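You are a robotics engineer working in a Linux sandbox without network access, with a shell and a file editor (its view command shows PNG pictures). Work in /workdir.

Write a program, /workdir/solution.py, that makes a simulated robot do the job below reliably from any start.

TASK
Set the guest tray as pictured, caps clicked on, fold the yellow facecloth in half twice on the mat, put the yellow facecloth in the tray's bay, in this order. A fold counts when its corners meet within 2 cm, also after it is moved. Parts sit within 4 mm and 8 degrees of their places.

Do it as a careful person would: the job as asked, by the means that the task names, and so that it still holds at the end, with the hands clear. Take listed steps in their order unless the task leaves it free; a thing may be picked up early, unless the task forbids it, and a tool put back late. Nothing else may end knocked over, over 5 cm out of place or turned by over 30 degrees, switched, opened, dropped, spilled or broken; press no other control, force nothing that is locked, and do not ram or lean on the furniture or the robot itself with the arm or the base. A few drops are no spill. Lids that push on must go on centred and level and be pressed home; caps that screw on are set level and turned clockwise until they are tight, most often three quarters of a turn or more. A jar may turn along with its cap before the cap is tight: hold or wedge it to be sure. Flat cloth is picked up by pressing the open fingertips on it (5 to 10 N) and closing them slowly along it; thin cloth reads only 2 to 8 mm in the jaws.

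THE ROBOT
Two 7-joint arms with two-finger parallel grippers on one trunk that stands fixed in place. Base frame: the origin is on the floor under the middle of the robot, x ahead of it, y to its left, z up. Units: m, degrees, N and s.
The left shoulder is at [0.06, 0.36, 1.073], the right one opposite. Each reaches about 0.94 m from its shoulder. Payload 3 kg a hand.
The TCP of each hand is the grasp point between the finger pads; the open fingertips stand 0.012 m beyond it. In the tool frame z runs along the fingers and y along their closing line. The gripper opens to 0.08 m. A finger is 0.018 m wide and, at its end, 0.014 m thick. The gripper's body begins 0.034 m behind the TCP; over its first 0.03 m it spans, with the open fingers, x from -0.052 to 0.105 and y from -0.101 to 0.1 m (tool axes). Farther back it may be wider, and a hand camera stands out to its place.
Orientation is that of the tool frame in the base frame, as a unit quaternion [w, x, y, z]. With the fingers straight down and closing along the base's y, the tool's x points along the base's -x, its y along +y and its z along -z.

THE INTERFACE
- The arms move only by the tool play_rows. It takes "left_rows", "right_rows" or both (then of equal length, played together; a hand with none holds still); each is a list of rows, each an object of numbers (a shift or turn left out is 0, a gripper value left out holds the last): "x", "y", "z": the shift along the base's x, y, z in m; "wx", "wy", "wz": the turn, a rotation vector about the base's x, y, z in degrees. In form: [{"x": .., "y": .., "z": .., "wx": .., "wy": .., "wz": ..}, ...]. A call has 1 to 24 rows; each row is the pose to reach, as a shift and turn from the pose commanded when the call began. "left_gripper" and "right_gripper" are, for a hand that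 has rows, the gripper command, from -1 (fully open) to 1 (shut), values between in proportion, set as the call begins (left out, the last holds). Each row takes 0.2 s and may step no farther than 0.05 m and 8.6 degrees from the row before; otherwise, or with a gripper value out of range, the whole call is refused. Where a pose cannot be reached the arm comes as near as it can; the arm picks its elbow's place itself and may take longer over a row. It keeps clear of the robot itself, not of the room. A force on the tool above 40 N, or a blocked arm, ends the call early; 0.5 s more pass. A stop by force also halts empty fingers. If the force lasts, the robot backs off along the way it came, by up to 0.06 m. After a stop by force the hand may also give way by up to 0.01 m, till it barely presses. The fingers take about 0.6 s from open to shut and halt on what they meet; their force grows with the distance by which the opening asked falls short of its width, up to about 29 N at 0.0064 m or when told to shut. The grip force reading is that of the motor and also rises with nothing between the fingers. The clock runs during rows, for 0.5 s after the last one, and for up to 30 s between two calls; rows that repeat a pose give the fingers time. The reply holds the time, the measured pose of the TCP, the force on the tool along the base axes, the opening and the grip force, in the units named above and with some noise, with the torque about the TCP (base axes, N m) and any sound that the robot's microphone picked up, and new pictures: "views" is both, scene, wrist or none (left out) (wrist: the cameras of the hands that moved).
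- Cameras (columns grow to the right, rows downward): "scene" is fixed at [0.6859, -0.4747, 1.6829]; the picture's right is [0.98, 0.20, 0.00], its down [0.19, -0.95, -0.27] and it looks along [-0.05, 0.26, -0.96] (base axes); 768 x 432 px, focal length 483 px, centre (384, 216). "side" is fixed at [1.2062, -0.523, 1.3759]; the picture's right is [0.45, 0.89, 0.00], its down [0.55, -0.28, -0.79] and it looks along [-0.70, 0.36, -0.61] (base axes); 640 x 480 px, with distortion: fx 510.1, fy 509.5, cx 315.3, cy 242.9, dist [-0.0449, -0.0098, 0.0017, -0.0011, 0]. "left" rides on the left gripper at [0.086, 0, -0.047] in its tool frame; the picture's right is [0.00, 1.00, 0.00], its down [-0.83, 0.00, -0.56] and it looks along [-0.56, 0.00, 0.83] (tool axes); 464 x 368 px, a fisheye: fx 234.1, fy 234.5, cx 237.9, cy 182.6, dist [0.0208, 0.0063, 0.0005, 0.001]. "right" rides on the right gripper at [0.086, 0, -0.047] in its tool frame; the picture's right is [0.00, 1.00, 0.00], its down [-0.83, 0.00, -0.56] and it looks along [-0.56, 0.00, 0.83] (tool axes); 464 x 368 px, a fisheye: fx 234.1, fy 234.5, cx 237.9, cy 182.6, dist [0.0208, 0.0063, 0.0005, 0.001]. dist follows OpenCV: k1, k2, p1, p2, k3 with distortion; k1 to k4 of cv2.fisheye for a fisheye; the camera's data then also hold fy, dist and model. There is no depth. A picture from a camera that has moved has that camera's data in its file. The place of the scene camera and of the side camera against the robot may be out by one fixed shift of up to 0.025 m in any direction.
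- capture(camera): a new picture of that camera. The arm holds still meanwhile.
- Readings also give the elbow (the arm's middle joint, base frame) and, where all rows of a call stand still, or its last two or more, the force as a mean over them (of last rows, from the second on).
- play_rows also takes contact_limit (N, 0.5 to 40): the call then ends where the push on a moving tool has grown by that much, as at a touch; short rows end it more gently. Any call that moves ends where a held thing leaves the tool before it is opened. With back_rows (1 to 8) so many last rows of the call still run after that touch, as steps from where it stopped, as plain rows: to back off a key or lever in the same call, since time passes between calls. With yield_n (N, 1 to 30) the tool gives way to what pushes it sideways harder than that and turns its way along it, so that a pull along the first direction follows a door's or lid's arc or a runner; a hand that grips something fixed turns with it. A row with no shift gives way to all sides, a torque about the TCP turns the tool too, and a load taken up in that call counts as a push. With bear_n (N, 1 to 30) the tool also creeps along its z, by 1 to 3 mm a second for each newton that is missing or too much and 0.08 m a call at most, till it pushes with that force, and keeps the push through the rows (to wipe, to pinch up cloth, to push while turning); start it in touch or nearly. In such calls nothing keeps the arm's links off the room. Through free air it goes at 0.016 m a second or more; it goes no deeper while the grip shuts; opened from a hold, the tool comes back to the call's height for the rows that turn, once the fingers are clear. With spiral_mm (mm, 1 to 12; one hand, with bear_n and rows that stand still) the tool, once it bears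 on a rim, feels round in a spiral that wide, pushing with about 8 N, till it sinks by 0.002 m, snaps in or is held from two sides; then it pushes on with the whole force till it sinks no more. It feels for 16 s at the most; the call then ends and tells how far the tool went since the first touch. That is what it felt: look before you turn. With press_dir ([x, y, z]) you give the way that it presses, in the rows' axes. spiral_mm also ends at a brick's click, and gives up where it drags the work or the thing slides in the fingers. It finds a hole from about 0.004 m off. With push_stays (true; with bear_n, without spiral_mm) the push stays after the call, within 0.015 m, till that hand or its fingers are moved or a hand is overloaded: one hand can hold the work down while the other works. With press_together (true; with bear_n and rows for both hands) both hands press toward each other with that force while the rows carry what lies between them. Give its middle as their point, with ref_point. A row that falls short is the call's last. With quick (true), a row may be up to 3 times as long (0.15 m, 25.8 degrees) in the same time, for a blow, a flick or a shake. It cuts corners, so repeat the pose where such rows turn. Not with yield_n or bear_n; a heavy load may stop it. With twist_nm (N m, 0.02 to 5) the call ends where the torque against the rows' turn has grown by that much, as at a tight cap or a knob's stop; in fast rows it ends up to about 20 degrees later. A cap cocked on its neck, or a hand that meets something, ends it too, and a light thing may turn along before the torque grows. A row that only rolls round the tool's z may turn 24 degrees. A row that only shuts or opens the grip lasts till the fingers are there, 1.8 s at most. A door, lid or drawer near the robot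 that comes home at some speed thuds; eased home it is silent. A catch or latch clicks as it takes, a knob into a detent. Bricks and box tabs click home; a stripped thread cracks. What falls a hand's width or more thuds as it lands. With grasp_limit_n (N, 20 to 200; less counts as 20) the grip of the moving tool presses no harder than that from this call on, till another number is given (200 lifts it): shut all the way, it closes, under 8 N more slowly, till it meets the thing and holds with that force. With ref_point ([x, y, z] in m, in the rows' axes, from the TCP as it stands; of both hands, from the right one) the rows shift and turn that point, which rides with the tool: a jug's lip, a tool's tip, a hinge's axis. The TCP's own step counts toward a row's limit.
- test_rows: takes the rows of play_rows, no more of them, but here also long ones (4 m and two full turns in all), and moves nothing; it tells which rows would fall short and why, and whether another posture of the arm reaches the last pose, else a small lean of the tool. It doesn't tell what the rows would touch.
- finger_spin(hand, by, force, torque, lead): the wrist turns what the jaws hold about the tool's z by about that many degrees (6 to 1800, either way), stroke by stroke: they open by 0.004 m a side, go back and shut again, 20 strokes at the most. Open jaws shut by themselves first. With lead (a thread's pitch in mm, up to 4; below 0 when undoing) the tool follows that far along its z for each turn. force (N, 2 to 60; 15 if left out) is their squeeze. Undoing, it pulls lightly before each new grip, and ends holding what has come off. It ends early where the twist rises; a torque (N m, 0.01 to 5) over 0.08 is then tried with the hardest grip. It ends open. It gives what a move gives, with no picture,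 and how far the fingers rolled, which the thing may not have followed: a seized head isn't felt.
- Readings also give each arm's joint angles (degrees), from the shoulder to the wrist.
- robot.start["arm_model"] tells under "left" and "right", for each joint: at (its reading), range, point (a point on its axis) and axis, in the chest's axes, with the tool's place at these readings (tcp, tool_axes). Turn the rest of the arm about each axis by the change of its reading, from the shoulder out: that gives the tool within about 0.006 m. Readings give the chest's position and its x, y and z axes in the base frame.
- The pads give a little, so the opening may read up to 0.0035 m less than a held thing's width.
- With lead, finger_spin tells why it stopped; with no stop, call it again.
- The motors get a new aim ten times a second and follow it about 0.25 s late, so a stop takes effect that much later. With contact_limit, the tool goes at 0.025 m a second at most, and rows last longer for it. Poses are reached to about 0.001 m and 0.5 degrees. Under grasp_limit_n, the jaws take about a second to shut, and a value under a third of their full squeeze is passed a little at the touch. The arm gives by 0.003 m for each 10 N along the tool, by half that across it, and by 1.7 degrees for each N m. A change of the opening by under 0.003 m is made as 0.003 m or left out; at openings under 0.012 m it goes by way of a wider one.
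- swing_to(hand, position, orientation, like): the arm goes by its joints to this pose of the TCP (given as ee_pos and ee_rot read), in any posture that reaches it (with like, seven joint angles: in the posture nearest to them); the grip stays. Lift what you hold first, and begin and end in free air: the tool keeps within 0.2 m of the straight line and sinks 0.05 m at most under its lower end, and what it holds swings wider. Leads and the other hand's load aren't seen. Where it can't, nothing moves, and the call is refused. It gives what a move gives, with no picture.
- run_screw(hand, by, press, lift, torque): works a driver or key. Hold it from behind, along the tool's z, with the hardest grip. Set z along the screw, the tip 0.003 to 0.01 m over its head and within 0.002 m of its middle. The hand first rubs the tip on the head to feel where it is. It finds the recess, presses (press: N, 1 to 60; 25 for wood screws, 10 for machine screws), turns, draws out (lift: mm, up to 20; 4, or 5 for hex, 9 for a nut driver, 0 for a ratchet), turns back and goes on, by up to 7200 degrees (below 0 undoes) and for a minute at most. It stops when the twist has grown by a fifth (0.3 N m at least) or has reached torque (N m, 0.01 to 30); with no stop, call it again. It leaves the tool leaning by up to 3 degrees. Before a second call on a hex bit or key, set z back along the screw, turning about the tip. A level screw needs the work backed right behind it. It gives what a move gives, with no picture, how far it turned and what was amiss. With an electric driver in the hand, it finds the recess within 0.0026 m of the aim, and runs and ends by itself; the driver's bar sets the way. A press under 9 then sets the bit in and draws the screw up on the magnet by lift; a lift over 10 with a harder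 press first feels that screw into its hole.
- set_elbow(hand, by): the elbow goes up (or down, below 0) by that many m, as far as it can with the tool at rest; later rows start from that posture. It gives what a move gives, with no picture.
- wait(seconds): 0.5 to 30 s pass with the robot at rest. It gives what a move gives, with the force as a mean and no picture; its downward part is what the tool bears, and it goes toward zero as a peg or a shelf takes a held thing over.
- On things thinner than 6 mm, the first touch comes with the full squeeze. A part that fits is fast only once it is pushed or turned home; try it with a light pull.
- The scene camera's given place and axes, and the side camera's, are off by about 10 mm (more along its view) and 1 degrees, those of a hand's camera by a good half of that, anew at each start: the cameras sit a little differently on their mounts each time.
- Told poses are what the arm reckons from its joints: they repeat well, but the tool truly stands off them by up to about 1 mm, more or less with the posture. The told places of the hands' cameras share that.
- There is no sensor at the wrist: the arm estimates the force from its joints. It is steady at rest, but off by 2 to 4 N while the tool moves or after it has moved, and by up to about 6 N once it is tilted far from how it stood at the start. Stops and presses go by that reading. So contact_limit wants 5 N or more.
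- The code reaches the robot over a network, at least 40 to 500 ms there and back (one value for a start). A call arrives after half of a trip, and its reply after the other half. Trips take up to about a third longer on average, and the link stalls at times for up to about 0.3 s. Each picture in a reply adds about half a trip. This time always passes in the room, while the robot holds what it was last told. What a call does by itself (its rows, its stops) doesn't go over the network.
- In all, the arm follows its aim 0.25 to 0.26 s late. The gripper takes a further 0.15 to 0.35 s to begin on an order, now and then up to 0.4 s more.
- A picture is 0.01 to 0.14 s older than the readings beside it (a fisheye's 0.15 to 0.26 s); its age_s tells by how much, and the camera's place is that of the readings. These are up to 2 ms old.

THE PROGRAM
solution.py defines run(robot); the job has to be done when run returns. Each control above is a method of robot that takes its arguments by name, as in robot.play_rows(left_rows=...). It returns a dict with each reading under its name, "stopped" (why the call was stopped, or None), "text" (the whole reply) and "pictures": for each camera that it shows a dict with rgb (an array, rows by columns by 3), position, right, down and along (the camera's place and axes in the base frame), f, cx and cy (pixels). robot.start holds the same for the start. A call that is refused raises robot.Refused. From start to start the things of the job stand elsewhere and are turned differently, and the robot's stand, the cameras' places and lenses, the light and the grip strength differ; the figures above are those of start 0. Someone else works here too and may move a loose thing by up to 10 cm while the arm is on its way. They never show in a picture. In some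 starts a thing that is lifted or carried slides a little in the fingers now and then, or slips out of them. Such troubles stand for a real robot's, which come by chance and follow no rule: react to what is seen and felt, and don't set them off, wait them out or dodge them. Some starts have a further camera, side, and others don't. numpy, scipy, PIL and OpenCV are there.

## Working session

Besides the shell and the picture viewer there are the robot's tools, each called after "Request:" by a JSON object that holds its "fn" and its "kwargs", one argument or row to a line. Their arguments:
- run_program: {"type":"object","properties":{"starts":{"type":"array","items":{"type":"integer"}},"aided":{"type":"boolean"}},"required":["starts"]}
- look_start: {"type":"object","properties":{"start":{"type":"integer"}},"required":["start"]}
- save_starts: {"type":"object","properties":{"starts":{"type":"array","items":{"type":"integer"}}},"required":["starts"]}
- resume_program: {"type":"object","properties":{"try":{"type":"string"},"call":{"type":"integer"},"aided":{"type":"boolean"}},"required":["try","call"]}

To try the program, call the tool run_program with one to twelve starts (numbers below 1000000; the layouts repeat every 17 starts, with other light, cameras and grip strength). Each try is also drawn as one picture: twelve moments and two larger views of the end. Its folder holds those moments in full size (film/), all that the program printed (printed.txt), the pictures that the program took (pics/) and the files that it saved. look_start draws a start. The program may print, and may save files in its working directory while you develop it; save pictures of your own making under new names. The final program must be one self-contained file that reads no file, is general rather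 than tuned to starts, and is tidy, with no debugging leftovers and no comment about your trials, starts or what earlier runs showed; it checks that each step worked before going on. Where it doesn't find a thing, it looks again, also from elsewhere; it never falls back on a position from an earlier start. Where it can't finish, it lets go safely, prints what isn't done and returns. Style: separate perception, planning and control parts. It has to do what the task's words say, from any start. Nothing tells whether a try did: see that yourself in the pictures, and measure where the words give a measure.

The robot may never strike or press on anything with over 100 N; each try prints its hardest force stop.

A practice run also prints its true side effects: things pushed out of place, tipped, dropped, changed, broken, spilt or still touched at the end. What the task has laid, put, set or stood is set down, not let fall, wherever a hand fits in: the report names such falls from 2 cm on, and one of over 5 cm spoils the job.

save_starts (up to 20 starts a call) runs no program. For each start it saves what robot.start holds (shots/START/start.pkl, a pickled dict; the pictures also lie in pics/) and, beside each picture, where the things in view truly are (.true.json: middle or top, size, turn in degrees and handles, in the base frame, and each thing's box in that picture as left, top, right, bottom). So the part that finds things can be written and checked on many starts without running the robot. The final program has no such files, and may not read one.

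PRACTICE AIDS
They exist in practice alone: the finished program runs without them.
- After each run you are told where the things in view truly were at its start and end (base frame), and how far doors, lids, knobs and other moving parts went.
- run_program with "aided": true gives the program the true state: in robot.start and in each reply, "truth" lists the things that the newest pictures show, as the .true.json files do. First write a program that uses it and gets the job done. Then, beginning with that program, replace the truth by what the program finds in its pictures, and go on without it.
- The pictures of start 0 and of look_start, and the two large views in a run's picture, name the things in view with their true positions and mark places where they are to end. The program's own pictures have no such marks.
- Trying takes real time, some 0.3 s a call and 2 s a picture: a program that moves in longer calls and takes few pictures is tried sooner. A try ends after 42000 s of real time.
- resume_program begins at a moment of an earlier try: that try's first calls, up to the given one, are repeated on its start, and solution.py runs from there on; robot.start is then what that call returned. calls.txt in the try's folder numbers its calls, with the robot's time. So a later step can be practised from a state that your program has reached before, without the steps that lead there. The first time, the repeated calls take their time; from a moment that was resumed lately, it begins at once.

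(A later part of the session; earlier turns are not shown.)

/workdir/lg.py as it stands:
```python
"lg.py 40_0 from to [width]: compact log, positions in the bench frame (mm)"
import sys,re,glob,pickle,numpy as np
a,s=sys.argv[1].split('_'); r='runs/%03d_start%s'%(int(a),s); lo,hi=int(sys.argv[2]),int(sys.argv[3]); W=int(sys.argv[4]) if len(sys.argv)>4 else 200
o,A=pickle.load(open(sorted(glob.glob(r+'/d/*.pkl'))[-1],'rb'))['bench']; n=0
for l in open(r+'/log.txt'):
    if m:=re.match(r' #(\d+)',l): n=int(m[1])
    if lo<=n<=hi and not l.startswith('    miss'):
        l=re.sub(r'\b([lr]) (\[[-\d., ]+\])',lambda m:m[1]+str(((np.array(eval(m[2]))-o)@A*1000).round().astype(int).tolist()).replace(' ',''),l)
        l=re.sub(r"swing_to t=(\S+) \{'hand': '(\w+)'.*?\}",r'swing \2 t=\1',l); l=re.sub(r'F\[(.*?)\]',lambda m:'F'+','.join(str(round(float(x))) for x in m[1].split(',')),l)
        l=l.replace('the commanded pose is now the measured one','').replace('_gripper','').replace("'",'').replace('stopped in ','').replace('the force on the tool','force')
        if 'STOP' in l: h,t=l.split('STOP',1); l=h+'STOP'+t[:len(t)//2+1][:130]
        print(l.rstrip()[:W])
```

```bash
cd /workdir && for r in runs/043_start*; do grep -n "STOP" $r/log.txt | grep -v "contact" | cut -c1-330 | sed "s/^/${r: -2} /"; done | head -40
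```

```text
68 180: #89 n=3 t=205.7 {'bear_n': 9, 'spiral_mm': 4} r [0.4946, -0.0379, 0.8046] F[0.2, 1.5, 0.4] w28.8 g44 STOP stopped in row 3 (right hand): the force on the tool passed its limit at 40 N (the readings are from after the stop); the commanded pose is now the measured one the right tool went since the first touch: [-0.0014, -0.00
68 1587: #686 n=8 t=1542.5 {'left_gripper': 1.0, 'right_gripper': 1.0, 'bear_n': 8, 'grasp_limit_n': 29} l [0.4529, -0.1329, 0.7601] F[-1.6, -1.1, 4.5] w3.2 g28 r [0.3675, -0.3319, 0.7609] F[3.4, 1.0, 1.7] w3.8 g43 STOP stopped in row 1 (right hand): the force on the tool passed its limit at 71 N (the readings are from after the st
69 830: #396 n=3 t=858.5 {'bear_n': 9, 'spiral_mm': 4} r [0.4782, -0.0643, 0.7807] F[2.1, 0.9, -0.2] w60.9 g24 STOP stopped in row 3 (right hand): it sank and bears again, or is held from two sides; the commanded pose is now the measured one the right tool went since the first touch: [-0.0012, 0.0026, -0.0054] | stopped in row 3 (r
69 897: #422 n=3 t=904.1 {'bear_n': 9, 'spiral_mm': 4} r [0.5628, -0.062, 0.7847] F[1.9, 1.3, 0.7] w42.6 g24 STOP stopped in row 3 (right hand): it sank and bears again, or is held from two sides; the commanded pose is now the measured one the right tool went since the first touch: [-0.0003, 0.0004, -0.0089] | stopped in row 3 (rig
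70 526: #235 n=3 t=505.8 {'bear_n': 9, 'spiral_mm': 4} r [0.4768, -0.1262, 0.7809] F[0.1, -1.6, 3.0] w60.8 g26 STOP stopped in row 3 (right hand): it sank and bears again, or is held from two sides; the commanded pose is now the measured one the right tool went since the first touch: [-0.002, 0.0014, -0.0037] | stopped in row 3 (ri
70 934: #406 n=15 t=865.3  r [0.538, -0.2516, 0.8382] F[0.6, 0.2, 1.7] w0.0 g20 STOP stopped in row 3 (right hand): the held thing left the tool; the commanded pose is now the measured one stopped in row 3 (right hand): the held thing left the tool; the commanded pose is now the measured one
73 203: #98 n=14 t=196.3  r [0.539, -0.0373, 0.844] F[0.2, 0.3, 0.4] w17.5 g0 STOP stopped in row 14 (right hand): the held thing left the tool; the commanded pose is now the measured one stops so far: 1, the hardest at 40 N | stopped in row 14 (right hand): the held thing left the tool; the commanded pose is now the measured one
73 316: #151 n=19 t=307.6  r [0.671, -0.2164, 0.8134] F[0.6, 0.2, -0.3] w0.0 g32 STOP stopped in row 7 (right hand): the held thing left the tool; the commanded pose is now the measured one stops so far: 1, the hardest at 40 N | stopped in row 7 (right hand): the held thing left the tool; the commanded pose is now the measured one
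73 705: #326 n=15 t=672.8  r [0.8707, -0.3222, 0.7926] F[-0.2, 1.3, 1.8] w0.0 g33 STOP stopped in row 5 (right hand): the held thing left the tool; the commanded pose is now the measured one stops so far: 1, the hardest at 40 N | stopped in row 5 (right hand): the held thing left the tool; the commanded pose is now the measured one
73 1039: #460 n=8 t=948.1 {'left_gripper': 1.0, 'right_gripper': 1.0, 'bear_n': 8, 'grasp_limit_n': 29} l [0.4953, -0.1097, 0.7601] F[1.3, 0.2, 2.2] w4.3 g38 r [0.4656, -0.321, 0.7609] F[1.9, -0.3, 1.8] w4.6 g35 STOP stopped in row 1 (right hand): the force on the tool passed its limit at 62 N (the readings are from after the stop)
73 2072: #899 n=12 t=1819.7 {'bear_n': 8} l [0.4139, -0.1164, 0.7592] F[-0.4, -0.3, 1.8] w44.4 g0 r [0.2937, -0.2949, 0.7575] F[1.1, 0.7, -1.5] w45.1 g0 STOP stopped in row 12 (right hand): the force on the tool passed its limit at 40 N (the readings are from after the stop); the commanded pose is now the measured one stops so far:
73 2075: #900 n=8 t=1821.3 {'left_gripper': 1.0, 'right_gripper': 1.0, 'bear_n': 8, 'grasp_limit_n': 29} l [0.4128, -0.1163, 0.7594] F[-0.4, 0.9, 2.9] w5.5 g8 r [0.2935, -0.2947, 0.7573] F[1.6, 0.3, -1.1] w2.9 g39 STOP stopped in row 1 (right hand): the force on the tool passed its limit at 59 N (the readings are from after the sto
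73 2586: #1109 n=8 t=2240.6 {'right_gripper': 1.0, 'left_gripper': 1.0, 'bear_n': 8, 'grasp_limit_n': 29} l [0.5335, -0.0896, 0.7596] F[1.0, 0.7, 1.8] w4.3 g42 r [0.5272, -0.2948, 0.76] F[0.9, -0.3, 1.6] w4.8 g31 STOP stopped in row 1 (right hand): the force on the tool passed its limit at 54 N (the readings are from after the stop
74 442: #196 n=3 t=430.9 {'bear_n': 9, 'spiral_mm': 4} r [0.5308, -0.143, 0.7811] F[0.6, 0.0, 0.9] w60.5 g39 STOP stopped in row 3 (right hand): it sank and bears again, or is held from two sides; the commanded pose is now the measured one the right tool went since the first touch: [0.0008, 0.0019, -0.0075] | stopped in row 3 (righ
74 1445: #574 n=8 t=1264.6 {'left_gripper': 1.0, 'right_gripper': 1.0, 'bear_n': 8, 'grasp_limit_n': 29} l [0.4678, -0.0024, 0.7613] F[1.6, -0.9, 1.4] w4.6 g29 r [0.4865, -0.2183, 0.7608] F[3.6, -0.1, 1.4] w4.2 g31 STOP stopped in row 1 (right hand): the force on the tool passed its limit at 67 N (the readings are from after the st
76 152: #79 n=3 t=160.5 {'bear_n': 9, 'spiral_mm': 4} r [0.4557, 0.0625, 0.8041] F[0.3, 0.2, 0.9] w30.0 g36 STOP stopped in row 3 (right hand): it sank and bears again, or is held from two sides; the commanded pose is now the measured one the right tool went since the first touch: [-0.0013, -0.0013, -0.0166] | stopped in row 3 (rig
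76 426: #191 n=3 t=397.8 {'bear_n': 9, 'spiral_mm': 4} r [0.4819, -0.0275, 0.774] F[-1.6, 0.5, 0.3] w69.3 g36 STOP stopped in row 3 (right hand): it sank and bears again, or is held from two sides; the commanded pose is now the measured one the right tool went since the first touch: [0.0007, -0.002, -0.0054] | stopped in row 3 (rig
76 774: #326 n=8 t=692.7 {'left_gripper': 1.0, 'right_gripper': 1.0, 'bear_n': 8, 'grasp_limit_n': 29} l [0.4646, -0.0048, 0.7614] F[2.8, 2.6, 4.6] w4.6 g24 r [0.4301, -0.221, 0.7616] F[0.6, 1.1, 3.3] w4.4 g22 STOP stopped in row 1 (right hand): the force on the tool passed its limit at 65 N (the readings are from after the stop); 
76 830: #346 n=8 t=729.0 {'right_gripper': 1.0, 'left_gripper': 1.0, 'bear_n': 8, 'grasp_limit_n': 29} l [0.5332, 0.018, 0.7593] F[1.5, 0.8, 4.1] w4.6 g19 r [0.5297, -0.1938, 0.7606] F[-0.1, -0.2, 2.3] w4.8 g22 STOP stopped in row 1 (right hand): the force on the tool passed its limit at 46 N (the readings are from after the stop);
76 1444: #609 n=8 t=1249.3 {'left_gripper': 1.0, 'right_gripper': 1.0, 'bear_n': 8, 'grasp_limit_n': 29} l [0.4447, -0.0161, 0.7674] F[-0.8, 2.4, 6.0] w8.4 g10 r [0.3523, -0.1365, 0.7555] F[1.8, -0.2, 2.9] w5.3 g0 STOP stopped in row 1 (right hand): the force on the tool passed its limit at 40 N (the readings are from after the sto
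77 235: #110 n=15 t=222.9  r [0.7363, -0.0799, 0.8431] F[-0.1, -0.6, 0.3] w0.0 g26 STOP stopped in row 15 (right hand): the held thing left the tool; the commanded pose is now the measured one stopped in row 15 (right hand): the held thing left the tool; the commanded pose is now the measured one
77 461: #209 n=14 t=432.1  r [0.8131, -0.4487, 0.8258] F[0.2, -0.6, 0.8] w19.5 g0 STOP stopped in row 4 (right hand): the held thing left the tool; the commanded pose is now the measured one stopped in row 4 (right hand): the held thing left the tool; the commanded pose is now the measured one
77 547: #246 n=3 t=510.8 {'bear_n': 9, 'spiral_mm': 4} r [0.6021, -0.0748, 0.7809] F[0.4, -1.1, -0.7] w60.8 g33 STOP stopped in row 3 (right hand): it sank and bears again, or is held from two sides; the commanded pose is now the measured one the right tool went since the first touch: [-0.0016, -0.0016, -0.0053] | stopped in row 3 
79 935: #380 n=8 t=845.5 {'left_gripper': 1.0, 'right_gripper': 1.0, 'bear_n': 8, 'grasp_limit_n': 29} l [0.5116, 0.0825, 0.7607] F[0.5, 0.4, 3.5] w4.5 g23 r [0.6149, -0.1132, 0.7593] F[0.6, -1.1, 3.1] w5.3 g8 STOP stopped in row 1 (right hand): the force on the tool passed its limit at 52 N (the readings are from after the stop); 
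80 150: #77 n=3 t=173.2 {'bear_n': 9, 'spiral_mm': 4} r [0.6488, 0.0042, 0.8045] F[-0.5, 0.2, 0.6] w29.3 g30 STOP stopped in row 3 (right hand): it sank and bears again, or is held from two sides; the commanded pose is now the measured one the right tool went since the first touch: [-0.0018, -0.0023, 0.0004] | stopped in row 3 (rig
80 176: #87 n=19 t=192.7  r [0.6923, -0.2418, 0.8128] F[-0.4, 1.5, 0.7] w0.0 g24 STOP stopped in row 8 (right hand): the held thing left the tool; the commanded pose is now the measured one stopped in row 8 (right hand): the held thing left the tool; the commanded pose is now the measured one
80 211: #104 n=16 t=229.9  r [0.6844, -0.2432, 0.8202] F[-1.2, 0.8, 0.4] w0.0 g22 STOP stopped in row 4 (right hand): the held thing left the tool; the commanded pose is now the measured one stopped in row 4 (right hand): the held thing left the tool; the commanded pose is now the measured one
80 685: #297 n=12 t=665.0  r [0.5697, -0.2736, 1.052] F[-0.5, 1.0, 0.8] w0.0 g23 STOP stopped in row 10 (right hand): the held thing left the tool; the commanded pose is now the measured one stopped in row 10 (right hand): the held thing left the tool; the commanded pose is now the measured one
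80 2275: #957 n=8 t=2113.4 {'left_gripper': 1.0, 'right_gripper': 1.0, 'bear_n': 8, 'grasp_limit_n': 29} l [0.535, 0.0704, 0.7557] F[-1.3, 0.5, 0.2] w4.1 g22 r [0.5815, -0.1194, 0.7589] F[0.4, 0.6, 2.4] w4.6 g30 STOP stopped in row 1 (left hand): the force on the tool passed its limit at 45 N (the readings are from after the stop);
83 215: #103 n=3 t=212.1 {'bear_n': 9, 'spiral_mm': 4} r [0.5357, -0.0375, 0.8043] F[0.4, 0.7, 0.3] w29.0 g33 STOP stopped in row 3 (right hand): it sank and bears again, or is held from two sides; the commanded pose is now the measured one the right tool went since the first touch: [-0.0013, -0.0011, -0.0166] | stopped in row 3 (r
83 249: #116 n=3 t=238.2 {'bear_n': 9, 'spiral_mm': 4} r [0.5771, -0.0377, 0.8041] F[2.3, 0.8, 0.6] w29.0 g32 STOP stopped in row 3 (right hand): it sank and bears again, or is held from two sides; the commanded pose is now the measured one the right tool went since the first touch: [-0.0009, -0.0004, -0.0166] | stopped in row 3 (r
83 449: #201 n=3 t=427.9 {'bear_n': 9, 'spiral_mm': 4} r [0.481, -0.1303, 0.7756] F[1.6, 0.7, 0.9] w69.0 g32 STOP stopped in row 3 (right hand): the force on the tool passed its limit at 40 N (the readings are from after the stop); the commanded pose is now the measured one the right tool went since the first touch: [0.0015, -0.003
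83 475: #211 n=14 t=447.6  r [0.8623, -0.2426, 0.7726] F[2.1, -0.3, 0.7] w0.0 g22 STOP stopped in row 5 (right hand): the held thing left the tool; the commanded pose is now the measured one stops so far: 1, the hardest at 40 N | stopped in row 5 (right hand): the held thing left the tool; the commanded pose is now the measured one
83 1434: #611 n=8 t=1277.0 {'right_gripper': 1.0, 'bear_n': 8, 'grasp_limit_n': 29} r [0.3048, -0.3289, 0.7578] F[0.5, 1.2, -1.1] w4.0 g30 STOP stopped in row 1 (right hand): the force on the tool passed its limit at 65 N (the readings are from after the stop); the commanded pose is now the measured one stops so far: 2, the hardest
```

```bash
cd /workdir && cat > a19.py <<'E'
import glob,re
for n in (33,40,41,42,43):
    out=[]
    for r in sorted(glob.glob(f'runs/{n:03d}_start*')):
        L=[l for l in open(r+'/log.txt') if l.startswith(' #')]
        P=[(i,l) for i,l in enumerate(L) if 'grasp_limit_n' in l and 'bear_n' in l]
        S=[int(re.search(r'limit at (\d+) N',l).group(1)) for i,l in P if 'passed its limit' in l]
        out.append('%s:%d%s'%(r[14:],len(P),S or ''))
    print(n,*out)
E
python a19.py; python lg.py 43_68 684 688 260; python lg.py 43_74 572 576 260; python lg.py 43_83 609 613 260
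```

```text
33 0:9 1:11 10:30 11:7 12:6 13:5 14:12 2:9 3:16 4:21 6:11 8:7[54]
40 0:30[49] 1:16[40] 10:19 12:28 13:12[40] 14:14 16:15 2:12 3:11[40] 7:10 8:47 9:24
41 34:79[50] 38:25[40] 39:76[40] 40:61[40] 42:73[40, 46, 63, 40, 40, 50] 43:71 44:63 45:69 47:73 48:43 49:77[55] 50:65[49]
42 51:29 52:46[40, 50] 54:54 56:53[40, 50] 57:45 58:45 59:45[40] 60:47 61:48 62:44 63:44 64:52[40, 40]
43 68:45[71] 69:25 70:35 71:40 72:46 73:44[62, 59, 54] 74:33[67] 76:36[65, 46, 40] 77:44 79:40[52] 80:44[45] 83:47[65]
 #684 n=4 t=1538.6 {bear_n: 8} l[40,32,19] F0,2,8 w43.8 g1 r[-47,-168,18] F-1,1,8 w44.2 g1  stops so far: 2, the hardest at 40 N
 #685 n=4 t=1540.3 {bear_n: 8} l[40,32,19] F-1,2,9 w43.8 g0 r[-47,-168,18] F0,1,8 w44.2 g1  stops so far: 2, the hardest at 40 N
 #686 n=8 t=1542.5 {left: 1.0, right: 1.0, bear_n: 8, grasp_limit_n: 29} l[38,32,20] F-2,-1,4 w3.2 g28 r[-48,-167,21] F3,1,2 w3.8 g43 STOP row 1 (right hand): force passed its limit at 71 N (the readings are from after the stop);  stops so far: 3, the
 #687 n=1 t=1544.1  l[38,31,20] F-2,0,6 w2.9 g28 r[-49,-167,18] F-1,3,4 w4.2 g27  stops so far: 3, the hardest at 71 N
> pinched (left, 0.0029, 0.0197) (right, 0.0042, 0.0182)
 #688 n=13 t=1547.5  l[220,74,309] F-1,1,1 w2.6 g26 r[220,-122,310] F-1,0,-1 w4.2 g28  stops so far: 3, the hardest at 71 N
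 #572 n=12 t=1261.2 {bear_n: 8} l[-81,95,19] F1,-1,7 w44.4 g0 r[85,-47,18] F0,-2,6 w45.1 g1
 #573 n=4 t=1262.7 {bear_n: 8} l[-81,95,19] F1,0,8 w44.4 g0 r[85,-47,18] F0,-2,8 w45.1 g1
 #574 n=8 t=1264.6 {left: 1.0, right: 1.0, bear_n: 8, grasp_limit_n: 29} l[-82,93,21] F2,-1,1 w4.6 g29 r[83,-47,21] F4,0,1 w4.2 g31 STOP row 1 (right hand): force passed its limit at 67 N (the readings are from after the stop);  stops so far: 1, the
 #575 n=1 t=1266.1  l[-82,93,20] F-1,-1,4 w4.9 g25 r[83,-47,18] F1,-2,4 w4.6 g25  stops so far: 1, the hardest at 67 N
> pinched (left, 0.0049, 0.02) (right, 0.0046, 0.0185)
 #576 n=15 t=1269.8  l[220,73,308] F0,-1,-1 w4.6 g24 r[220,-124,307] F1,0,-1 w4.6 g25  stops so far: 1, the hardest at 67 N
 #609 n=4 t=1273.5 {bear_n: 8} r[-110,-165,18] F1,0,4 w44.6 g0  stops so far: 1, the hardest at 40 N
 #610 n=4 t=1275.6 {bear_n: 8} r[-109,-166,17] F2,0,10 w44.2 g0  stops so far: 1, the hardest at 40 N
 #611 n=8 t=1277.0 {right: 1.0, bear_n: 8, grasp_limit_n: 29} r[-111,-165,18] F0,1,-1 w4.0 g30 STOP row 1 (right hand): force passed its limit at 65 N (the readings are from after the stop);  stops so far: 2, the
 #612 n=1 t=1277.9  r[-110,-165,18] F2,1,0 w4.0 g29  stops so far: 2, the hardest at 65 N
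> pinched (right, 0.004, 0.0178)
 #613 n=20 t=1282.5  r[240,-151,369] F1,-1,0 w3.3 g27  stops so far: 2, the hardest at 65 N
> CLOTH hang true [[245, -155, 368], [263, -178, 160], [243, -150, 46], [146, -106, 176]] open 0.12
```

```bash
cd /workdir && python ts.py 43_69 | cut -c1-1500; grep -n "CLOTH sight\|flat but" runs/043_start69/log.txt | head -12 | cut -c1-200
```

```text
start69  tB:1 pB{stay 34%,0.2}:1 cB[DROP#109]<tumbled cream bottle 0.6600 [0.133 0.092 0.026] 90> cB~<tumbled cream bottle 0.6500 [0.134 0.093 0.026] 90> cB~<tumbled cream bottle 0.6400 [0.133 0.092 0.026] 90> cB~<tumbled cream bottle 0.6100 [0.133 0.092 0.026] 91> cB~<tumbled cream bottle 0.6400 [0.134 0.092 0.026] 91> cB~<tumbled cream bottle 0.6400 [0.133 0.092 0.026] 90> cB~<tumbled cream bottle 0.6400 [0.133 0.092 0.026] 90> cB~<tumbled cream bottle 0.6500 [0.134 0.092 0.026] 90> cB~<tumbled cream bottle 0.6400 [0.133 0.093 0.026] 90> cB~<tumbled cream bottle 0.6400 [0.134 0.092 0.026] 90><no move cream bottle><tumbled cream bottle 0.6100 [0.133 0.093 0.026] 90> oB{stay 32%,1.9}:1(93%,2.5) tC:2 pC:2 oC:2p-9 pot~ dish~ dish{stay 34%,3.1}:2 soap~<no move soap rest><tumbled soap rest 0.8600 [ 0.518 -0.143  0.002] 5> rest~ rest rest{stay 43%,4.9}:15s9 soap:1(90%,1.5) pot:10s1 lid:1(47%,2.7)<no move cream bottle><tumbled cream bottle 0.5400 [0.133 0.092 0.026] 90><no move cream bottle><tumbled cream bottle 0.3800 [0.131 0.092 0.026] 80><tumbled cream bottle 0.1600 [ 0.607 -0.025  0.011] 97><tumbled cream bottle 0.5500 [0.133 0.092 0.026] 91>{tray 54%}
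1098:> CLOTH sight area 0.23 true [[-108, -146, 11], [-33, -119, 6], [102, -60, 15], [-100, -100, 33]] open 0.23
1143:> CLOTH sight area 0.43 true [[189, -58, 3], [5, -1, 6], [-134, 90, 37], [101, 24, 26]] open 0.43
1177:> CLOTH sight area 0.41 true [[-122, 97, 6], [43, 27, 6], [108, -117, 6], [61, 5, 13]] open 0.4
1243:> CLOTH sight area 0.57 true [[-99, 161, 18], [77, 11, 6], [-59, -191, 3], [47, -40, 15]] open 0.55
1315:> CLOTH sight area 1.06 true [[140, 88, 6], [-114, 98, 14], [-127, -157, 15], [127, -167, 7]] open 1.0
1316:> flat but no fold True
1381:> CLOTH sight area 1.05 true [[141, 111, 6], [-114, 109, 10], [-114, -140, 21], [135, -145, 6]] open 1.0
1382:> flat but no fold True
1444:> CLOTH sight area 1.05 true [[138, 121, 6], [-111, 105, 12], [-103, -149, 12], [143, -122, 6]] open 1.0
1445:> flat but no fold True
1507:> CLOTH sight area 1.05 true [[139, 115, 6], [-115, 103, 7], [-105, -149, 11], [151, -142, 6]] open 1.0
1508:> flat but no fold True
```

```bash
cd /workdir && python lg.py 43_69 104 150 230 | grep -v capture
```

```text
 #104 n=11 t=205.8 {right: -0.3} r[351,-47,135] F2,-1,0 w51.9 g0
> CHECK seen cream bottle err mm [-1.7 -0.3 -0. ] yaw 1.1 tilt est 0.0 true 0
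 #106 n=5 t=209.9 {contact_limit: 10} r[350,-46,55] F2,1,0 w51.9 g0
 #107 n=5 t=211.9 {right: 1.0} r[349,-47,55] F1,0,1 w29.3 g24
 #108 n=1 t=212.6  r[349,-47,55] F1,0,1 w29.3 g24
 #109 n=16 t=216.6  r[124,127,104] F2,-5,1 w24.6 g22
> dropped cream bottle
 #110 n=5 t=219.0 {right: 0.075} r[123,126,104] F2,0,0 w36.5 g0
 #111 n=3 t=220.2  r[124,126,149] F2,0,0 w36.5 g0
 #112 n=17 t=224.4 {right: -1.0} r[103,122,213] F3,1,1 w79.8 g0
 #113 n=17 t=228.3 {right: -1.0} r[80,119,213] F3,-2,-2 w79.8 g0
> seek cream bottle
 #115 n=10 t=231.5 {right: -1.0} r[137,96,141] F2,1,1 w79.8 g0
 #117 n=19 t=236.1 {right: -1.0} r[120,51,147] F1,0,1 w79.8 g0
 #119 n=18 t=240.5 {right: -1.0} r[91,103,147] F1,0,1 w79.8 g0
> M tumbled cream bottle 0.6600 [0.133 0.092 0.026] 90
> CHECK tumbled cream bottle err mm [ 0.5 -1.   2. ] yaw -89.7 tilt est 90.1 true 90
> move cream bottle False [  -0.0127    0.0046    0.0144  160.     -105.        0.    ] 0.0420 [0.2511 0.0933]
 #121 n=12 t=245.7 {right: -0.05} r[120,86,119] F3,0,2 w41.8 g0
> CHECK seen cream bottle err mm [ 0.  -0.7  2. ] yaw -90.0 tilt est 90.1 true 90
 #123 n=4 t=250.5 {contact_limit: 10} r[119,86,45] F2,0,5 w41.5 g0 STOP row 4 (right hand): force changed by as much as was asked; the commanded pose now lies on the rows line, as far along as the tool
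 #124 n=5 t=252.1  r[119,86,124] F1,-1,1 w41.8 g0
 #125 n=18 t=256.4 {right: -1.0} r[106,87,212] F0,-1,0 w79.8 g0
 #126 n=17 t=260.4 {right: -1.0} r[90,88,212] F4,-2,-3 w79.8 g0
> seek cream bottle
 #128 n=10 t=263.6 {right: -1.0} r[137,98,140] F2,-1,0 w79.8 g0
 #130 n=19 t=268.1 {right: -1.0} r[120,54,146] F2,0,0 w79.8 g0
 #132 n=19 t=272.8 {right: -1.0} r[90,106,146] F1,-3,1 w79.8 g0
> M tumbled cream bottle 0.6500 [0.134 0.093 0.026] 90
> CHECK tumbled cream bottle err mm [ 0.7 -0.8  1.5] yaw -89.5 tilt est 90.2 true 90
> move cream bottle False [  -0.0127    0.0046    0.0144  160.     -105.        0.    ] 0.0420 [0.2511 0.0933]
 #134 n=12 t=277.9 {right: -0.05} r[120,87,117] F2,0,0 w41.8 g0
> CHECK seen cream bottle err mm [ 0.2 -0.9  1.5] yaw -89.7 tilt est 90.2 true 90
 #136 n=4 t=282.6 {contact_limit: 10} r[119,87,45] F3,0,4 w41.5 g0 STOP row 4 (right hand): force changed by as much as was asked; the commanded pose now lies on the rows line, as far along as the tool
 #137 n=5 t=284.2  r[119,87,124] F2,1,1 w41.8 g0
 #138 n=17 t=288.3 {right: -1.0} r[106,88,212] F0,0,1 w79.8 g0
 #139 n=17 t=292.3 {right: -1.0} r[89,89,212] F4,-1,-3 w79.8 g0
> seek cream bottle
 #141 n=10 t=295.5 {right: -1.0} r[137,98,141] F2,-1,0 w79.8 g0
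 #143 n=19 t=300.1 {right: -1.0} r[119,54,146] F-2,0,0 w79.8 g0
 #145 n=19 t=304.7 {right: -1.0} r[90,106,146] F1,1,0 w79.8 g0
> M tumbled cream bottle 0.6400 [0.133 0.092 0.026] 90
> CHECK tumbled cream bottle err mm [ 0.3 -0.9  1.5] yaw -89.7 tilt est 90.4 true 90
> move cream bottle False [  -0.0127    0.0046    0.0144  160.     -105.        0.    ] 0.0420 [0.2511 0.0933]
 #147 n=12 t=309.8 {right: -0.05} r[118,87,118] F1,0,1 w41.8 g0
> CHECK seen cream bottle err mm [ 0.3 -0.9  1.5] yaw 90.0 tilt est 90.4 true 90
 #149 n=4 t=314.5 {contact_limit: 10} r[119,87,45] F1,0,5 w41.8 g0 STOP row 4 (right hand): force changed by as much as was asked; the commanded pose now lies on the rows line, as far along as the tool
 #150 n=5 t=316.1  r[118,87,124] F3,0,1 w41.8 g0
```

```bash
cd /workdir && cat pic.py off.py; sed -n 1,435p src/c_find.py | grep -n "def \|^class " 
```

```text
"pic.py run_start:n[+k] ... : the k-th capture at or after call n"
from off import *
import os
ims=[];L=[]
for a in sys.argv[1:]:
    r,n=a.split(':'); r='%03d_start%s'%(int(r.split('_')[0]),r.split('_')[1]); n,*k=n.split('+')
    N=sorted(int(os.path.basename(f)[:-4]) for f in glob.glob(f'runs/{r}/d/*.pkl')); n=[x for x in N if x>=int(n)][int(k[0]) if k else 0]
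    ims.append(cap(r,n)['picture']['rgb']); L.append(f'{r} #{n}')
tile(ims,3,labels=L)
"offline helpers"
import glob,pickle,numpy as np,cv2,importlib,sys
import lib; from lib import *
def load(run,tag=None,camera='right'):
    out=[]
    for f in sorted(glob.glob(f'runs/{run}/d/*.pkl')):
        d=pickle.load(open(f,'rb'))
        if d['camera']==camera and (tag is None or d['tag']==tag): d['n']=int(f.split('/')[-1][:-4]); out.append(d)
    return out
def true_bench(k):
    import tr; m=tr.truth(k%17)['mat']; return Frame.level(*m['top'][:2],.74,m['yaw'])
def ortho(v,xr,yr,z,res=.0005,img=None,frame=None):
    X,Y=np.meshgrid(np.arange(xr[0],xr[1],res),np.arange(yr[1],yr[0],-res)); P=np.stack([X,Y,X*0+z],-1)
    if frame is not None: P=frame(P)
    uv=v.project(P).astype(np.float32); return cv2.remap(v.rgb if img is None else img,uv[...,0],uv[...,1],cv2.INTER_CUBIC)
def tile(ims,cols,name='v/a.png',labels=None):
    H=max(i.shape[0] for i in ims); W=max(i.shape[1] for i in ims); out=np.zeros((H*-(-len(ims)//cols),W*cols,3),np.uint8)
    for k,i in enumerate(ims):
        if i.dtype!=np.uint8: i=np.clip(i*255,0,255).astype(np.uint8)
        if i.ndim==2: i=np.dstack([i]*3)
        i=i.copy()
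        if labels: cv2.putText(i,str(labels[k]),(3,12),0,.42,(0,0,0),3); cv2.putText(i,str(labels[k]),(3,12),0,.42,(255,255,0),1)
        out[k//cols*H:k//cols*H+i.shape[0],k%cols*W:k%cols*W+i.shape[1]]=i
    cv2.imwrite(name,out[:,:,::-1])
NAMES={'teal bottle':'shampoo bottle','pink bottle':'lotion bottle','cream bottle':'shower gel bottle','orange bottle':'bath oil bottle','soap':'guest soap'}
def true_parts(k):
    import json; b=true_bench(k); out={}
    for c in('scene','side'):
        T=json.load(open(f'/workdir/shots/{k%17}/pics/000_{c}.true.json'))['things']; caps=[x for x in T if x['name']=='bottle cap']
        for p in KIT:
            if p.shape is CAP: t=[caps[KIT.index(p)-4]] if len(caps)==4 else []
            else: t=[x for x in T if x['name']==NAMES.get(p.name,p.name)]
            if t: out.setdefault(p,Frame.level(*b.local(t[0]['centre'])[:2],0,t[0]['yaw']-b.yaw))
    return out
np.set_printoptions(suppress=True,precision=2,linewidth=200)

def view_of(d):
    m=d['mounts'].get(d['camera']); return View(d['picture'],Frame(*d['bench']),m and Frame(*m),d['greys'].get(d['camera']))
def cap(run,n):
    d=pickle.load(open(glob.glob(f'/workdir/runs/{run}/d/{n:03d}.pkl')[0],'rb')); d['n']=n; return d
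lib.NOTE=lambda *a:None
18:def find_bench(views):
25:    def mat_weights(x, y):
29:    def tray_weights(x, y):
38:def mat_outline(view):
46:def calibrate(views, bench, reaches, mount=None):
50:    def frames(values):
53:    def trace(values, reach):
58:    def project(values, k, points):
67:def true_up(mount, landmarks):
74:    def misses(values):
90:def fit_lines(views, image, lines, frame, spread, reaches, ridge=False):
95:    def moved(values):
99:    def trace(values, reach):
114:def outlines(view, shape, frame, above=-1.0):
133:def fit_part(views, part, frame, spread=ON_TABLE, reaches=(6, 3, 2), above=-1.0):
144:def patches(views, part, chart, z, count, masks=(0,)):
148:    def weights(x, y):
160:def search_part(view, part, support):
170:def postures(shape, point, yaw):
180:def hollowness(views, part, frame, z):
192:def mouth_put_right(views, part, frame):
199:def search_tumbled(views, part, near, masks):
214:def fit_tray(view, frame, hidden=None):
216:    def rims(_, placed):
223:def search_tray(view, support):
227:    def rims(x, y):
231:    def body(x, y):
244:def silhouette(view, points):
251:def cloth_mask(view):
263:def disc(radius):
267:class Scene:
270:    def __init__(self):
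278:    def ground(xy):
281:    def over_tray(self, xy, margin=0.0):
285:    def support(self, xy):
289:    def place_of(self, part):
295:    def frames(self):
298:    def expect_tray(self, xy, yaw):
304:    def covered(self, view, colour=None):
312:    def misleading(self, view, part):
319:    def see_tray(self, view):
329:    def tray_stays(self, view):
335:    def see_placed(self, view, part, lenience=0.0):
350:    def forget(self, part):
354:    def see_cloth(self, view):
360:    def _is_other_part(self, view, part, frame):
368:    def _find(self, view, part):
378:    def survey(self, views):
388:    def see_part(self, view, part):
395:    def suspects(self, views, part):
405:    def see_tumbled(self, views, part, near):
415:    def see_changes(self, view):
423:    def _clutter(self, view, views):
```

```bash
cd /workdir && python pic.py 43_69:105 43_69:114 43_69:116 43_69:118 43_69:120 43_69:122; grep "move cream" runs/043_start69/log.txt; sed -n 240,435p src/c_find.py; cat src/a_kit.py | sed -n 1,105p
```

```text
> move cream bottle True [ 0.     0.     0.055 60.     0.     0.   ] 0.0520 [0.1231 0.1282]
 #105 capture right move cream bottle
> move cream bottle False [  -0.0127    0.0046    0.0144  160.     -105.        0.    ] 0.0420 [0.2511 0.0933]
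 #122 capture right move cream bottle
 #127 capture right move cream bottle
> move cream bottle False [  -0.0127    0.0046    0.0144  160.     -105.        0.    ] 0.0420 [0.2511 0.0933]
 #135 capture right move cream bottle
 #140 capture right move cream bottle
> move cream bottle False [  -0.0127    0.0046    0.0144  160.     -105.        0.    ] 0.0420 [0.2511 0.0933]
 #148 capture right move cream bottle
 #153 capture right move cream bottle
> move cream bottle False [  -0.0127    0.0046    0.0144  160.     -105.        0.    ] 0.0420 [0.2511 0.0933]
 #161 capture right move cream bottle
 #166 capture right move cream bottle
> move cream bottle False [  -0.0127    0.0046    0.0144  160.     -105.        0.    ] 0.0420 [0.2511 0.0933]
 #174 capture right move cream bottle
 #179 capture right move cream bottle
> move cream bottle False [  -0.0127    0.0046    0.0144  160.     -105.        0.    ] 0.0420 [0.2511 0.0933]
 #187 capture right move cream bottle
 #192 capture right move cream bottle
> move cream bottle False [  -0.0127    0.0046    0.0144  160.     -105.        0.    ] 0.0420 [0.2511 0.0933]
 #200 capture right move cream bottle
 #205 capture right move cream bottle
> move cream bottle False [  -0.0127    0.0046    0.0144  160.     -105.        0.    ] 0.0420 [0.2511 0.0933]
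 #213 capture right move cream bottle
 #218 capture right move cream bottle
> move cream bottle False [  -0.0127    0.0046    0.0144  160.     -105.        0.    ] 0.0420 [0.2511 0.0933]
 #226 capture right move cream bottle
 #231 capture right move cream bottle
> M no move cream bottle
 #240 capture right M no move cream bottle
 #242 capture right M no move cream bottle
 #246 capture right M no move cream bottle
 #248 capture right M no move cream bottle
> M no move cream bottle
 #442 capture right M no move cream bottle
 #444 capture right M no move cream bottle
 #446 capture right M no move cream bottle
 #448 capture right M no move cream bottle
> M no move cream bottle
 #463 capture right M no move cream bottle
 #465 capture right M no move cream bottle
 #467 capture right M no move cream bottle
 #469 capture right M no move cream bottle
        fits.append(fit_tray(view, Frame.level(*xy, support(middle), yaw)))
    return max(fits, key=lambda fit: fit[1])


def silhouette(view, points):
    """The pixels that the hull of these points covers."""
    mask = np.zeros(view.light.shape, np.uint8)
    cv2.fillConvexPoly(mask, cv2.convexHull(np.round(view.project(points)).astype(np.int32)), 1)
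    return mask


def cloth_mask(view):
    """The pixels of the cloth, with its white stripes. Strong light pales it, but never to the tint of wood."""
    redness, yellowness = np.moveaxis(view.chroma - view.grey, 2, 0)
    paled = (redness > -0.07) & (yellowness > np.maximum(0.28 + 2.3 * redness, 0.36))
    yellow = (view.likeness("yellow") > 0.78) | paled
    if yellow.any():
        yellow &= view.light > np.percentile(view.light[yellow], 70) - 0.8
    yellow = cv2.morphologyEx(yellow.astype(np.uint8), cv2.MORPH_OPEN, disc(2))
    count, labels, stats, _ = cv2.connectedComponentsWithStats(cv2.morphologyEx(yellow, cv2.MORPH_CLOSE, disc(9)))
    return labels == 1 + np.argmax(stats[1:, cv2.CC_STAT_AREA]) if count > 1 else labels > 0


def disc(radius):
    return cv2.getStructuringElement(cv2.MORPH_ELLIPSE, (2 * radius + 1,) * 2)


class Scene:
    """What is known of the bench: the tray, the loose and the placed parts, and what else is in the way."""

    def __init__(self):
        self.tray = None
        self.loose = {}
        self.placed = {}
        self.cloth = np.zeros((0, 3))
        self.clutter = np.zeros((0, 3))

    @staticmethod
    def ground(xy):
        return MAT_TOP * (box_distance(*np.transpose(xy), MAT_HALF) < 0)

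    def over_tray(self, xy, margin=0.0):
        x, y, _ = self.tray.local(with_height(xy, 0)).T
        return box_distance(x - np.mean(TRAY_ENDS), y, (0.17, TRAY_HALF_WIDTH)) < margin

    def support(self, xy):
        """The height of the table, the mat or the tray's floor there."""
        return np.where(self.over_tray(xy), TRAY_FLOOR - self.tray.local(with_height(xy, 0)).T[2], self.ground(xy))

    def place_of(self, part):
        """Where a part belongs: in its holder, or squarely on the part that bears it."""
        if part.base in self.placed:
            return self.tray @ self.placed[part.base] @ Frame.level(0, 0, part.place[2] - part.base.place[2], 0)
        return self.tray @ Frame.level(*part.place, 0)

    def frames(self):
        return {**self.loose, **{part: self.tray @ frame for part, frame in self.placed.items()}}

    def expect_tray(self, xy, yaw):
        """Stand the tray on its feet there; with one end on the mat it slopes a little."""
        near, far = (self.ground(xy + x * direction(yaw)) for x in TRAY_FEET)
        slope = (far - near) / (TRAY_FEET[1] - TRAY_FEET[0])
        self.tray = Frame.level(*xy, near - slope * TRAY_FEET[0], yaw) @ Frame.of_step([0, 0, 0, 0, -slope, 0])

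    def covered(self, view, colour=None):
        """The pixels that show the known parts, or those of one colour."""
        mask = np.zeros(view.light.shape, np.uint8)
        for part, frame in self.frames().items():
            if colour in (None, part.colour):
                mask |= silhouette(view, frame(part.shape.skin))
        return mask

    def misleading(self, view, part):
        """The pixels in which something else may be taken for the part."""
        mask = 1 - silhouette(view, WORK_AREA)
        if part.colour in (None, "cream"):
            return mask | self.covered(view) | cloth_mask(view)
        return mask | self.covered(view, part.colour)

    def see_tray(self, view):
        """Update the tray from a picture; tells whether it was found."""
        frame, share = fit_tray(view, self.tray, self.covered(view)) if self.tray else (None, 0.0)
        if share < 0.6:
            frame, share = max((frame, share), search_tray(view, self.ground), key=lambda fit: fit[1])
        NOTE("tray share", share)
        if share >= 0.45:
            self.expect_tray(frame.xy, frame.yaw)
        return share >= 0.45

    def tray_stays(self, view):
        """Whether a close picture shows the tray where it is thought to be."""
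        frame, share = fit_tray(view, self.tray, self.covered(view))
        NOTE("tray stays", share, frame(TRAY_HOLDERS) - self.tray(TRAY_HOLDERS))
        return share > 0.25 and length(frame(TRAY_HOLDERS) - self.tray(TRAY_HOLDERS)) < 0.004

    def see_placed(self, view, part, lenience=0.0):
        """Update a part that should be in its place; tells whether it is. If it is seen beside that, it is loose again."""
        place = self.place_of(part)
        frame, share = fit_part([view], part, place, above=SHOWS_ABOVE[part.shape])
        error = place.inverse() @ frame
        NOTE("see_placed", part.name, share, error.xy, error.yaw)
        if share < SHARE_IN_PLACE[part.shape]:
            return False
        self.forget(part)
        if length(error.xy) < LEEWAY[part.shape] + lenience and abs(error.yaw) < 5:
            self.placed[part] = self.tray.inverse() @ frame
        else:
            self.loose[part] = frame
        return part in self.placed

    def forget(self, part):
        self.loose.pop(part, None)
        self.placed.pop(part, None)

    def see_cloth(self, view):
        """Update the area that the cloth covers; tells whether it was found."""
        xy = MAT_CHART.xy[MAT_CHART.of(view, cloth_mask(view), 0.015) > 0.5]
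        self.cloth = np.column_stack([xy, np.full(len(xy), 0.05)])
        return len(xy) * MAT_CHART.cell ** 2 > 0.008

    def _is_other_part(self, view, part, frame):
        """Whether a match lies on a taller part that is known to be there."""
        middle = tuple(view.project(frame([0, 0, part.shape.height])))
        return any(cv2.pointPolygonTest(cv2.convexHull(view.project(place(other.shape.skin)).astype(np.float32)),
                                        middle, False) > 0
                   for other, place in self.frames().items()
                   if other is not part and other.shape.height > 1.5 * part.shape.height and other.colour == part.colour)

    def _find(self, view, part):
        """The part's best match in a picture, as (share that fits, frame), or None."""
        if part in self.loose and view.shows(self.loose[part].origin):
            frame, share = fit_part([view], part, self.loose[part])
            if share >= 0.75 * part.shape.sure and length(frame.xy - self.loose[part].xy) < (0.008 if share >= part.shape.sure else 0.004):
                return share, frame
        matches = [(share, frame) for share, frame in search_part(view, part, self.support)
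                   if share >= part.shape.sure and not self._is_other_part(view, part, frame)]
        return matches[0] if matches else None

    def survey(self, views):
        """Find all parts that are not placed anew, each from the picture that shows it best."""
        self.loose = {}
        for part in KIT:
            matches = [(share - 0.5 * length(frame.xy - view.frame.xy), frame) for view in views
                       if part not in self.placed and (match := self._find(view, part)) for share, frame in [match]]
            if matches:
                self.loose[part] = max(matches, key=lambda match: match[0])[1]
        self.clutter = np.vstack([self._clutter(view, views) for view in views])

    def see_part(self, view, part):
        """Update a loose part from a picture; tells whether it was found."""
        match = self._find(view, part)
        if match:
            self.loose[part] = match[1]
        return match is not None

    def suspects(self, views, part):
        """Spots where something like the part shows, the likeliest first."""
        spots = [self.loose.pop(part).xy] if part in self.loose else []
        found = [patch for view in views for z in (0.02, 0.045)
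                 for patch in patches([view], part, BENCH_CHART, z, 3, [self.misleading(view, part)])]
        for score, xy, _ in sorted(found, key=lambda patch: -patch[0]):
            if score > 0.15 and all(length(xy - spot) > 0.06 for spot in spots):
                spots.append(xy)
        return spots

    def see_tumbled(self, views, part, near):
        """Update a part that may lie anyhow near a spot; tells whether it was found."""
        frame, share = search_tumbled(views, part, near, [self.misleading(view, part) for view in views])
        NOTE("M tumbled", part.name, round(share, 2), frame.origin.round(3), round(frame.tilt))
        if frame.tilt < UPRIGHT and abs(frame.origin[2] - self.support(frame.xy)) < 0.003:
            frame, _ = fit_part(views, part, Frame.level(*frame.xy, self.support(frame.xy), frame.yaw))
        if share >= 0.95 * part.shape.sure and -0.004 < frame(part.shape.skin)[:, 2].min() < 0.06:
            self.loose[part] = frame
        return part in self.loose

    def see_changes(self, view):
        """Update the loose parts that have plainly been moved."""
        for part in self.loose:
            match = self._find(view, part)
            if match and match[0] > max(0.85, part.shape.sure) and length(match[1].xy - self.loose[part].xy) > 0.008:
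                NOTE("moved", part.name, match[0], self.loose[part].xy, match[1].xy)
                self.loose[part] = match[1]

    def _clutter(self, view, views):
        """Points on the edges of unknown things, for the cells that this picture sees most steeply."""
        known = silhouette(view, self.tray(np.vstack(TRAY_RIMS + [TRAY_RIMS[k] * [1, 1, 0] for k in (0, 1)])))
        for part, frame in self.loose.items():
            known |= silhouette(view, frame(part.shape.skin))
        smooth = cv2.GaussianBlur(view.light, (0, 0), 0.8)
        edges = np.hypot(cv2.Sobel(smooth, -1, 1, 0), cv2.Sobel(smooth, -1, 0, 1)) > 0.42
        chart = BENCH_CHART.of(view, edges & (cv2.dilate(known, disc(6)) == 0), 0.015) > 0.5
        chart = cv2.morphologyEx(cv2.morphologyEx(chart.astype(np.uint8), cv2.MORPH_CLOSE, disc(6)), cv2.MORPH_OPEN, disc(3))
        xy = BENCH_CHART.xy[chart > 0]
        steepest = np.argmin([np.linalg.norm(xy - other.frame.xy, axis=1) for other in views], axis=0) == views.index(view)
        xy = xy[steepest & (xy[:, 0] > MAT_HALF[0] + 0.03) & (xy[:, 1] > TABLE_FRONT + 0.015) & (xy[:, 1] < 0.16)]
        return np.vstack([np.column_stack([xy[::3], np.full(len(xy[::3]), z)]) for z in (0.008, 0.022)])


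# ======================================================================================
# The things of the job: their sizes, colours and places in the picture
# ======================================================================================

TABLE_HEIGHT = 0.74
TABLE_END, TABLE_FRONT = -0.182, -0.208
MAT_HALF, MAT_TOP = np.array([0.148, 0.158]), 0.003

# The instruction board leans back behind the tray.
BOARD_SPAN, BOARD_FOOT, BOARD_LEAN, BOARD_LENGTH = (-0.005, 0.45), 0.184, 29.0, 0.32

# Colours are (ln R/G, ln G/B), taken against the grey of the table.
COLOURS = {"mat": (-0.19, 0.11), "wood": (0.155, 0.32), "yellow": (0.27, 0.95), "teal": (-0.85, -0.01),
           "pink": (0.46, -0.17), "cream": (0.04, 0.135), "orange": (0.55, 0.7), "blue": (-0.27, -0.38),
           "green": (-0.2, 0.27), "brown": (0.22, 0.17)}

# The tray's frame lies under the middle of its bay.
TRAY_BESIDE_MAT = np.array([0.27, 0.08])
TRAY_ENDS, TRAY_HALF_WIDTH, TRAY_FLOOR, TRAY_WALL = (-0.085, 0.255), 0.084, 0.008, 0.021
TRAY_FEET, TRAY_HOLDERS = (-0.06, 0.235), (0.16, 0.0, TRAY_WALL)
SOCKETS = [(0.1093 + 0.04065 * k, 0.05) for k in range(4)]
DISH_FRAME, POT_RING = (0.1338, -0.0396), (0.2163, -0.0396)
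TRAY_RIMS = ([resample(rectangle(0.085, TRAY_HALF_WIDTH, TRAY_WALL, (x, 0)), 0.005) for x in (0.0, 0.17)]
             + [resample(rectangle(0.0375, 0.0275, 0.0135, DISH_FRAME), 0.004), circle(0.025, 0.0185, POT_RING)]
             + [circle(0.018, 0.026, centre) for centre in SOCKETS])


@dataclass(frozen=True, eq=False)
class Shape:
    """A kind of part. Its frame lies under its middle, with x along its longer side.

    A label hides the colour between two heights; sure is the share of outline that identifies it.
    """
    half: tuple
    height: float
    solids: tuple
    is_round: bool = False
    hollow: bool = False
    label: tuple = None
    sure: float = 0.7

    @property
    def radius(self):
        return self.half[0] if self.is_round else float(np.hypot(*self.half))

    @cached_property
    def skin(self):
        """Points all over its outside."""
        points = []
        for rings in self.solids:
            for low, high in zip(rings, rings[1:]):
                for share in np.linspace(0, 1, 2 + int((high[0, 2] - low[0, 2]) / 0.006)):
                    points.append(resample(low + share * (high - low), 0.004))
        return np.vstack(points + [resample(self.solids[-1][-1] * [0.5, 0.5, 1], 0.006)])


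def turned_shape(*solids, **traits):
    rings = tuple(tuple(circle(radius, z) for radius, z in profile) for profile in solids)
    radius = max(radius for profile in solids for radius, _ in profile)
    return Shape((radius, radius), solids[-1][-1][1], rings, is_round=True, **traits)


def block_shape(half, height, corner, bevel=0.0, **traits):
    levels = ((bevel, 0.0), (0.0, bevel), (0.0, height - bevel), (bevel, height))
    rings = tuple(rounded(half[0] - inset, half[1] - inset, corner - inset, z) for inset, z in levels)
    return Shape(half, height, (rings,), **traits)


BOTTLE = turned_shape([(0.013, 0.0), (0.015, 0.004), (0.015, 0.061), (0.009, 0.068)],
                      [(0.0075, 0.068), (0.0075, 0.08)], label=(0.02, 0.054), sure=0.45)
CAP = turned_shape([(0.012, 0.0), (0.012, 0.017)])
POT = turned_shape([(0.022, 0.0), (0.022, 0.046)], hollow=True, sure=0.45)
LID = turned_shape([(0.018, 0.0), (0.018, 0.008)], [(0.023, 0.008), (0.023, 0.018)])
DISH = block_shape((0.035, 0.025), 0.019, 0.004, hollow=True, sure=0.85)
REST = block_shape((0.031, 0.021), 0.012, 0.001)
SOAP = block_shape((0.025, 0.016), 0.018, 0.005, bevel=0.003)
DISH_RIM = resample(rounded(0.0335, 0.0235, 0.003, DISH.height), 0.003)


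@dataclass(frozen=True, eq=False)
class Part:
    """A part, and its place in the tray's frame: where it stands and on which other part."""
    name: str
    shape: Shape
    colour: str
    place: tuple
    base: "Part" = None


def kit():
    """The parts in the order of the instruction sheet."""
    colours = ("teal", "pink", "cream", "orange")
    bottles = [Part(f"{c} bottle", BOTTLE, c, (*xy, TRAY_FLOOR)) for c, xy in zip(colours, SOCKETS)]
    caps = [Part(f"{b.colour} cap", CAP, b.colour, (*b.place[:2], TRAY_FLOOR + 0.068), b) for b in bottles]
    dish = Part("soap dish", DISH, None, (*DISH_FRAME, TRAY_FLOOR))
    rest = Part("soap rest", REST, "brown", (*DISH_FRAME, TRAY_FLOOR + 0.004), dish)
    soap = Part("soap", SOAP, "green", (*DISH_FRAME, TRAY_FLOOR + 0.016), dish)
    pot = Part("cotton pot", POT, "blue", (*POT_RING, TRAY_FLOOR))
    lid = Part("pot lid", LID, "wood", (*POT_RING, TRAY_FLOOR + 0.039), pot)
    return [*bottles, *caps, dish, rest, soap, pot, lid]


KIT = kit()
```

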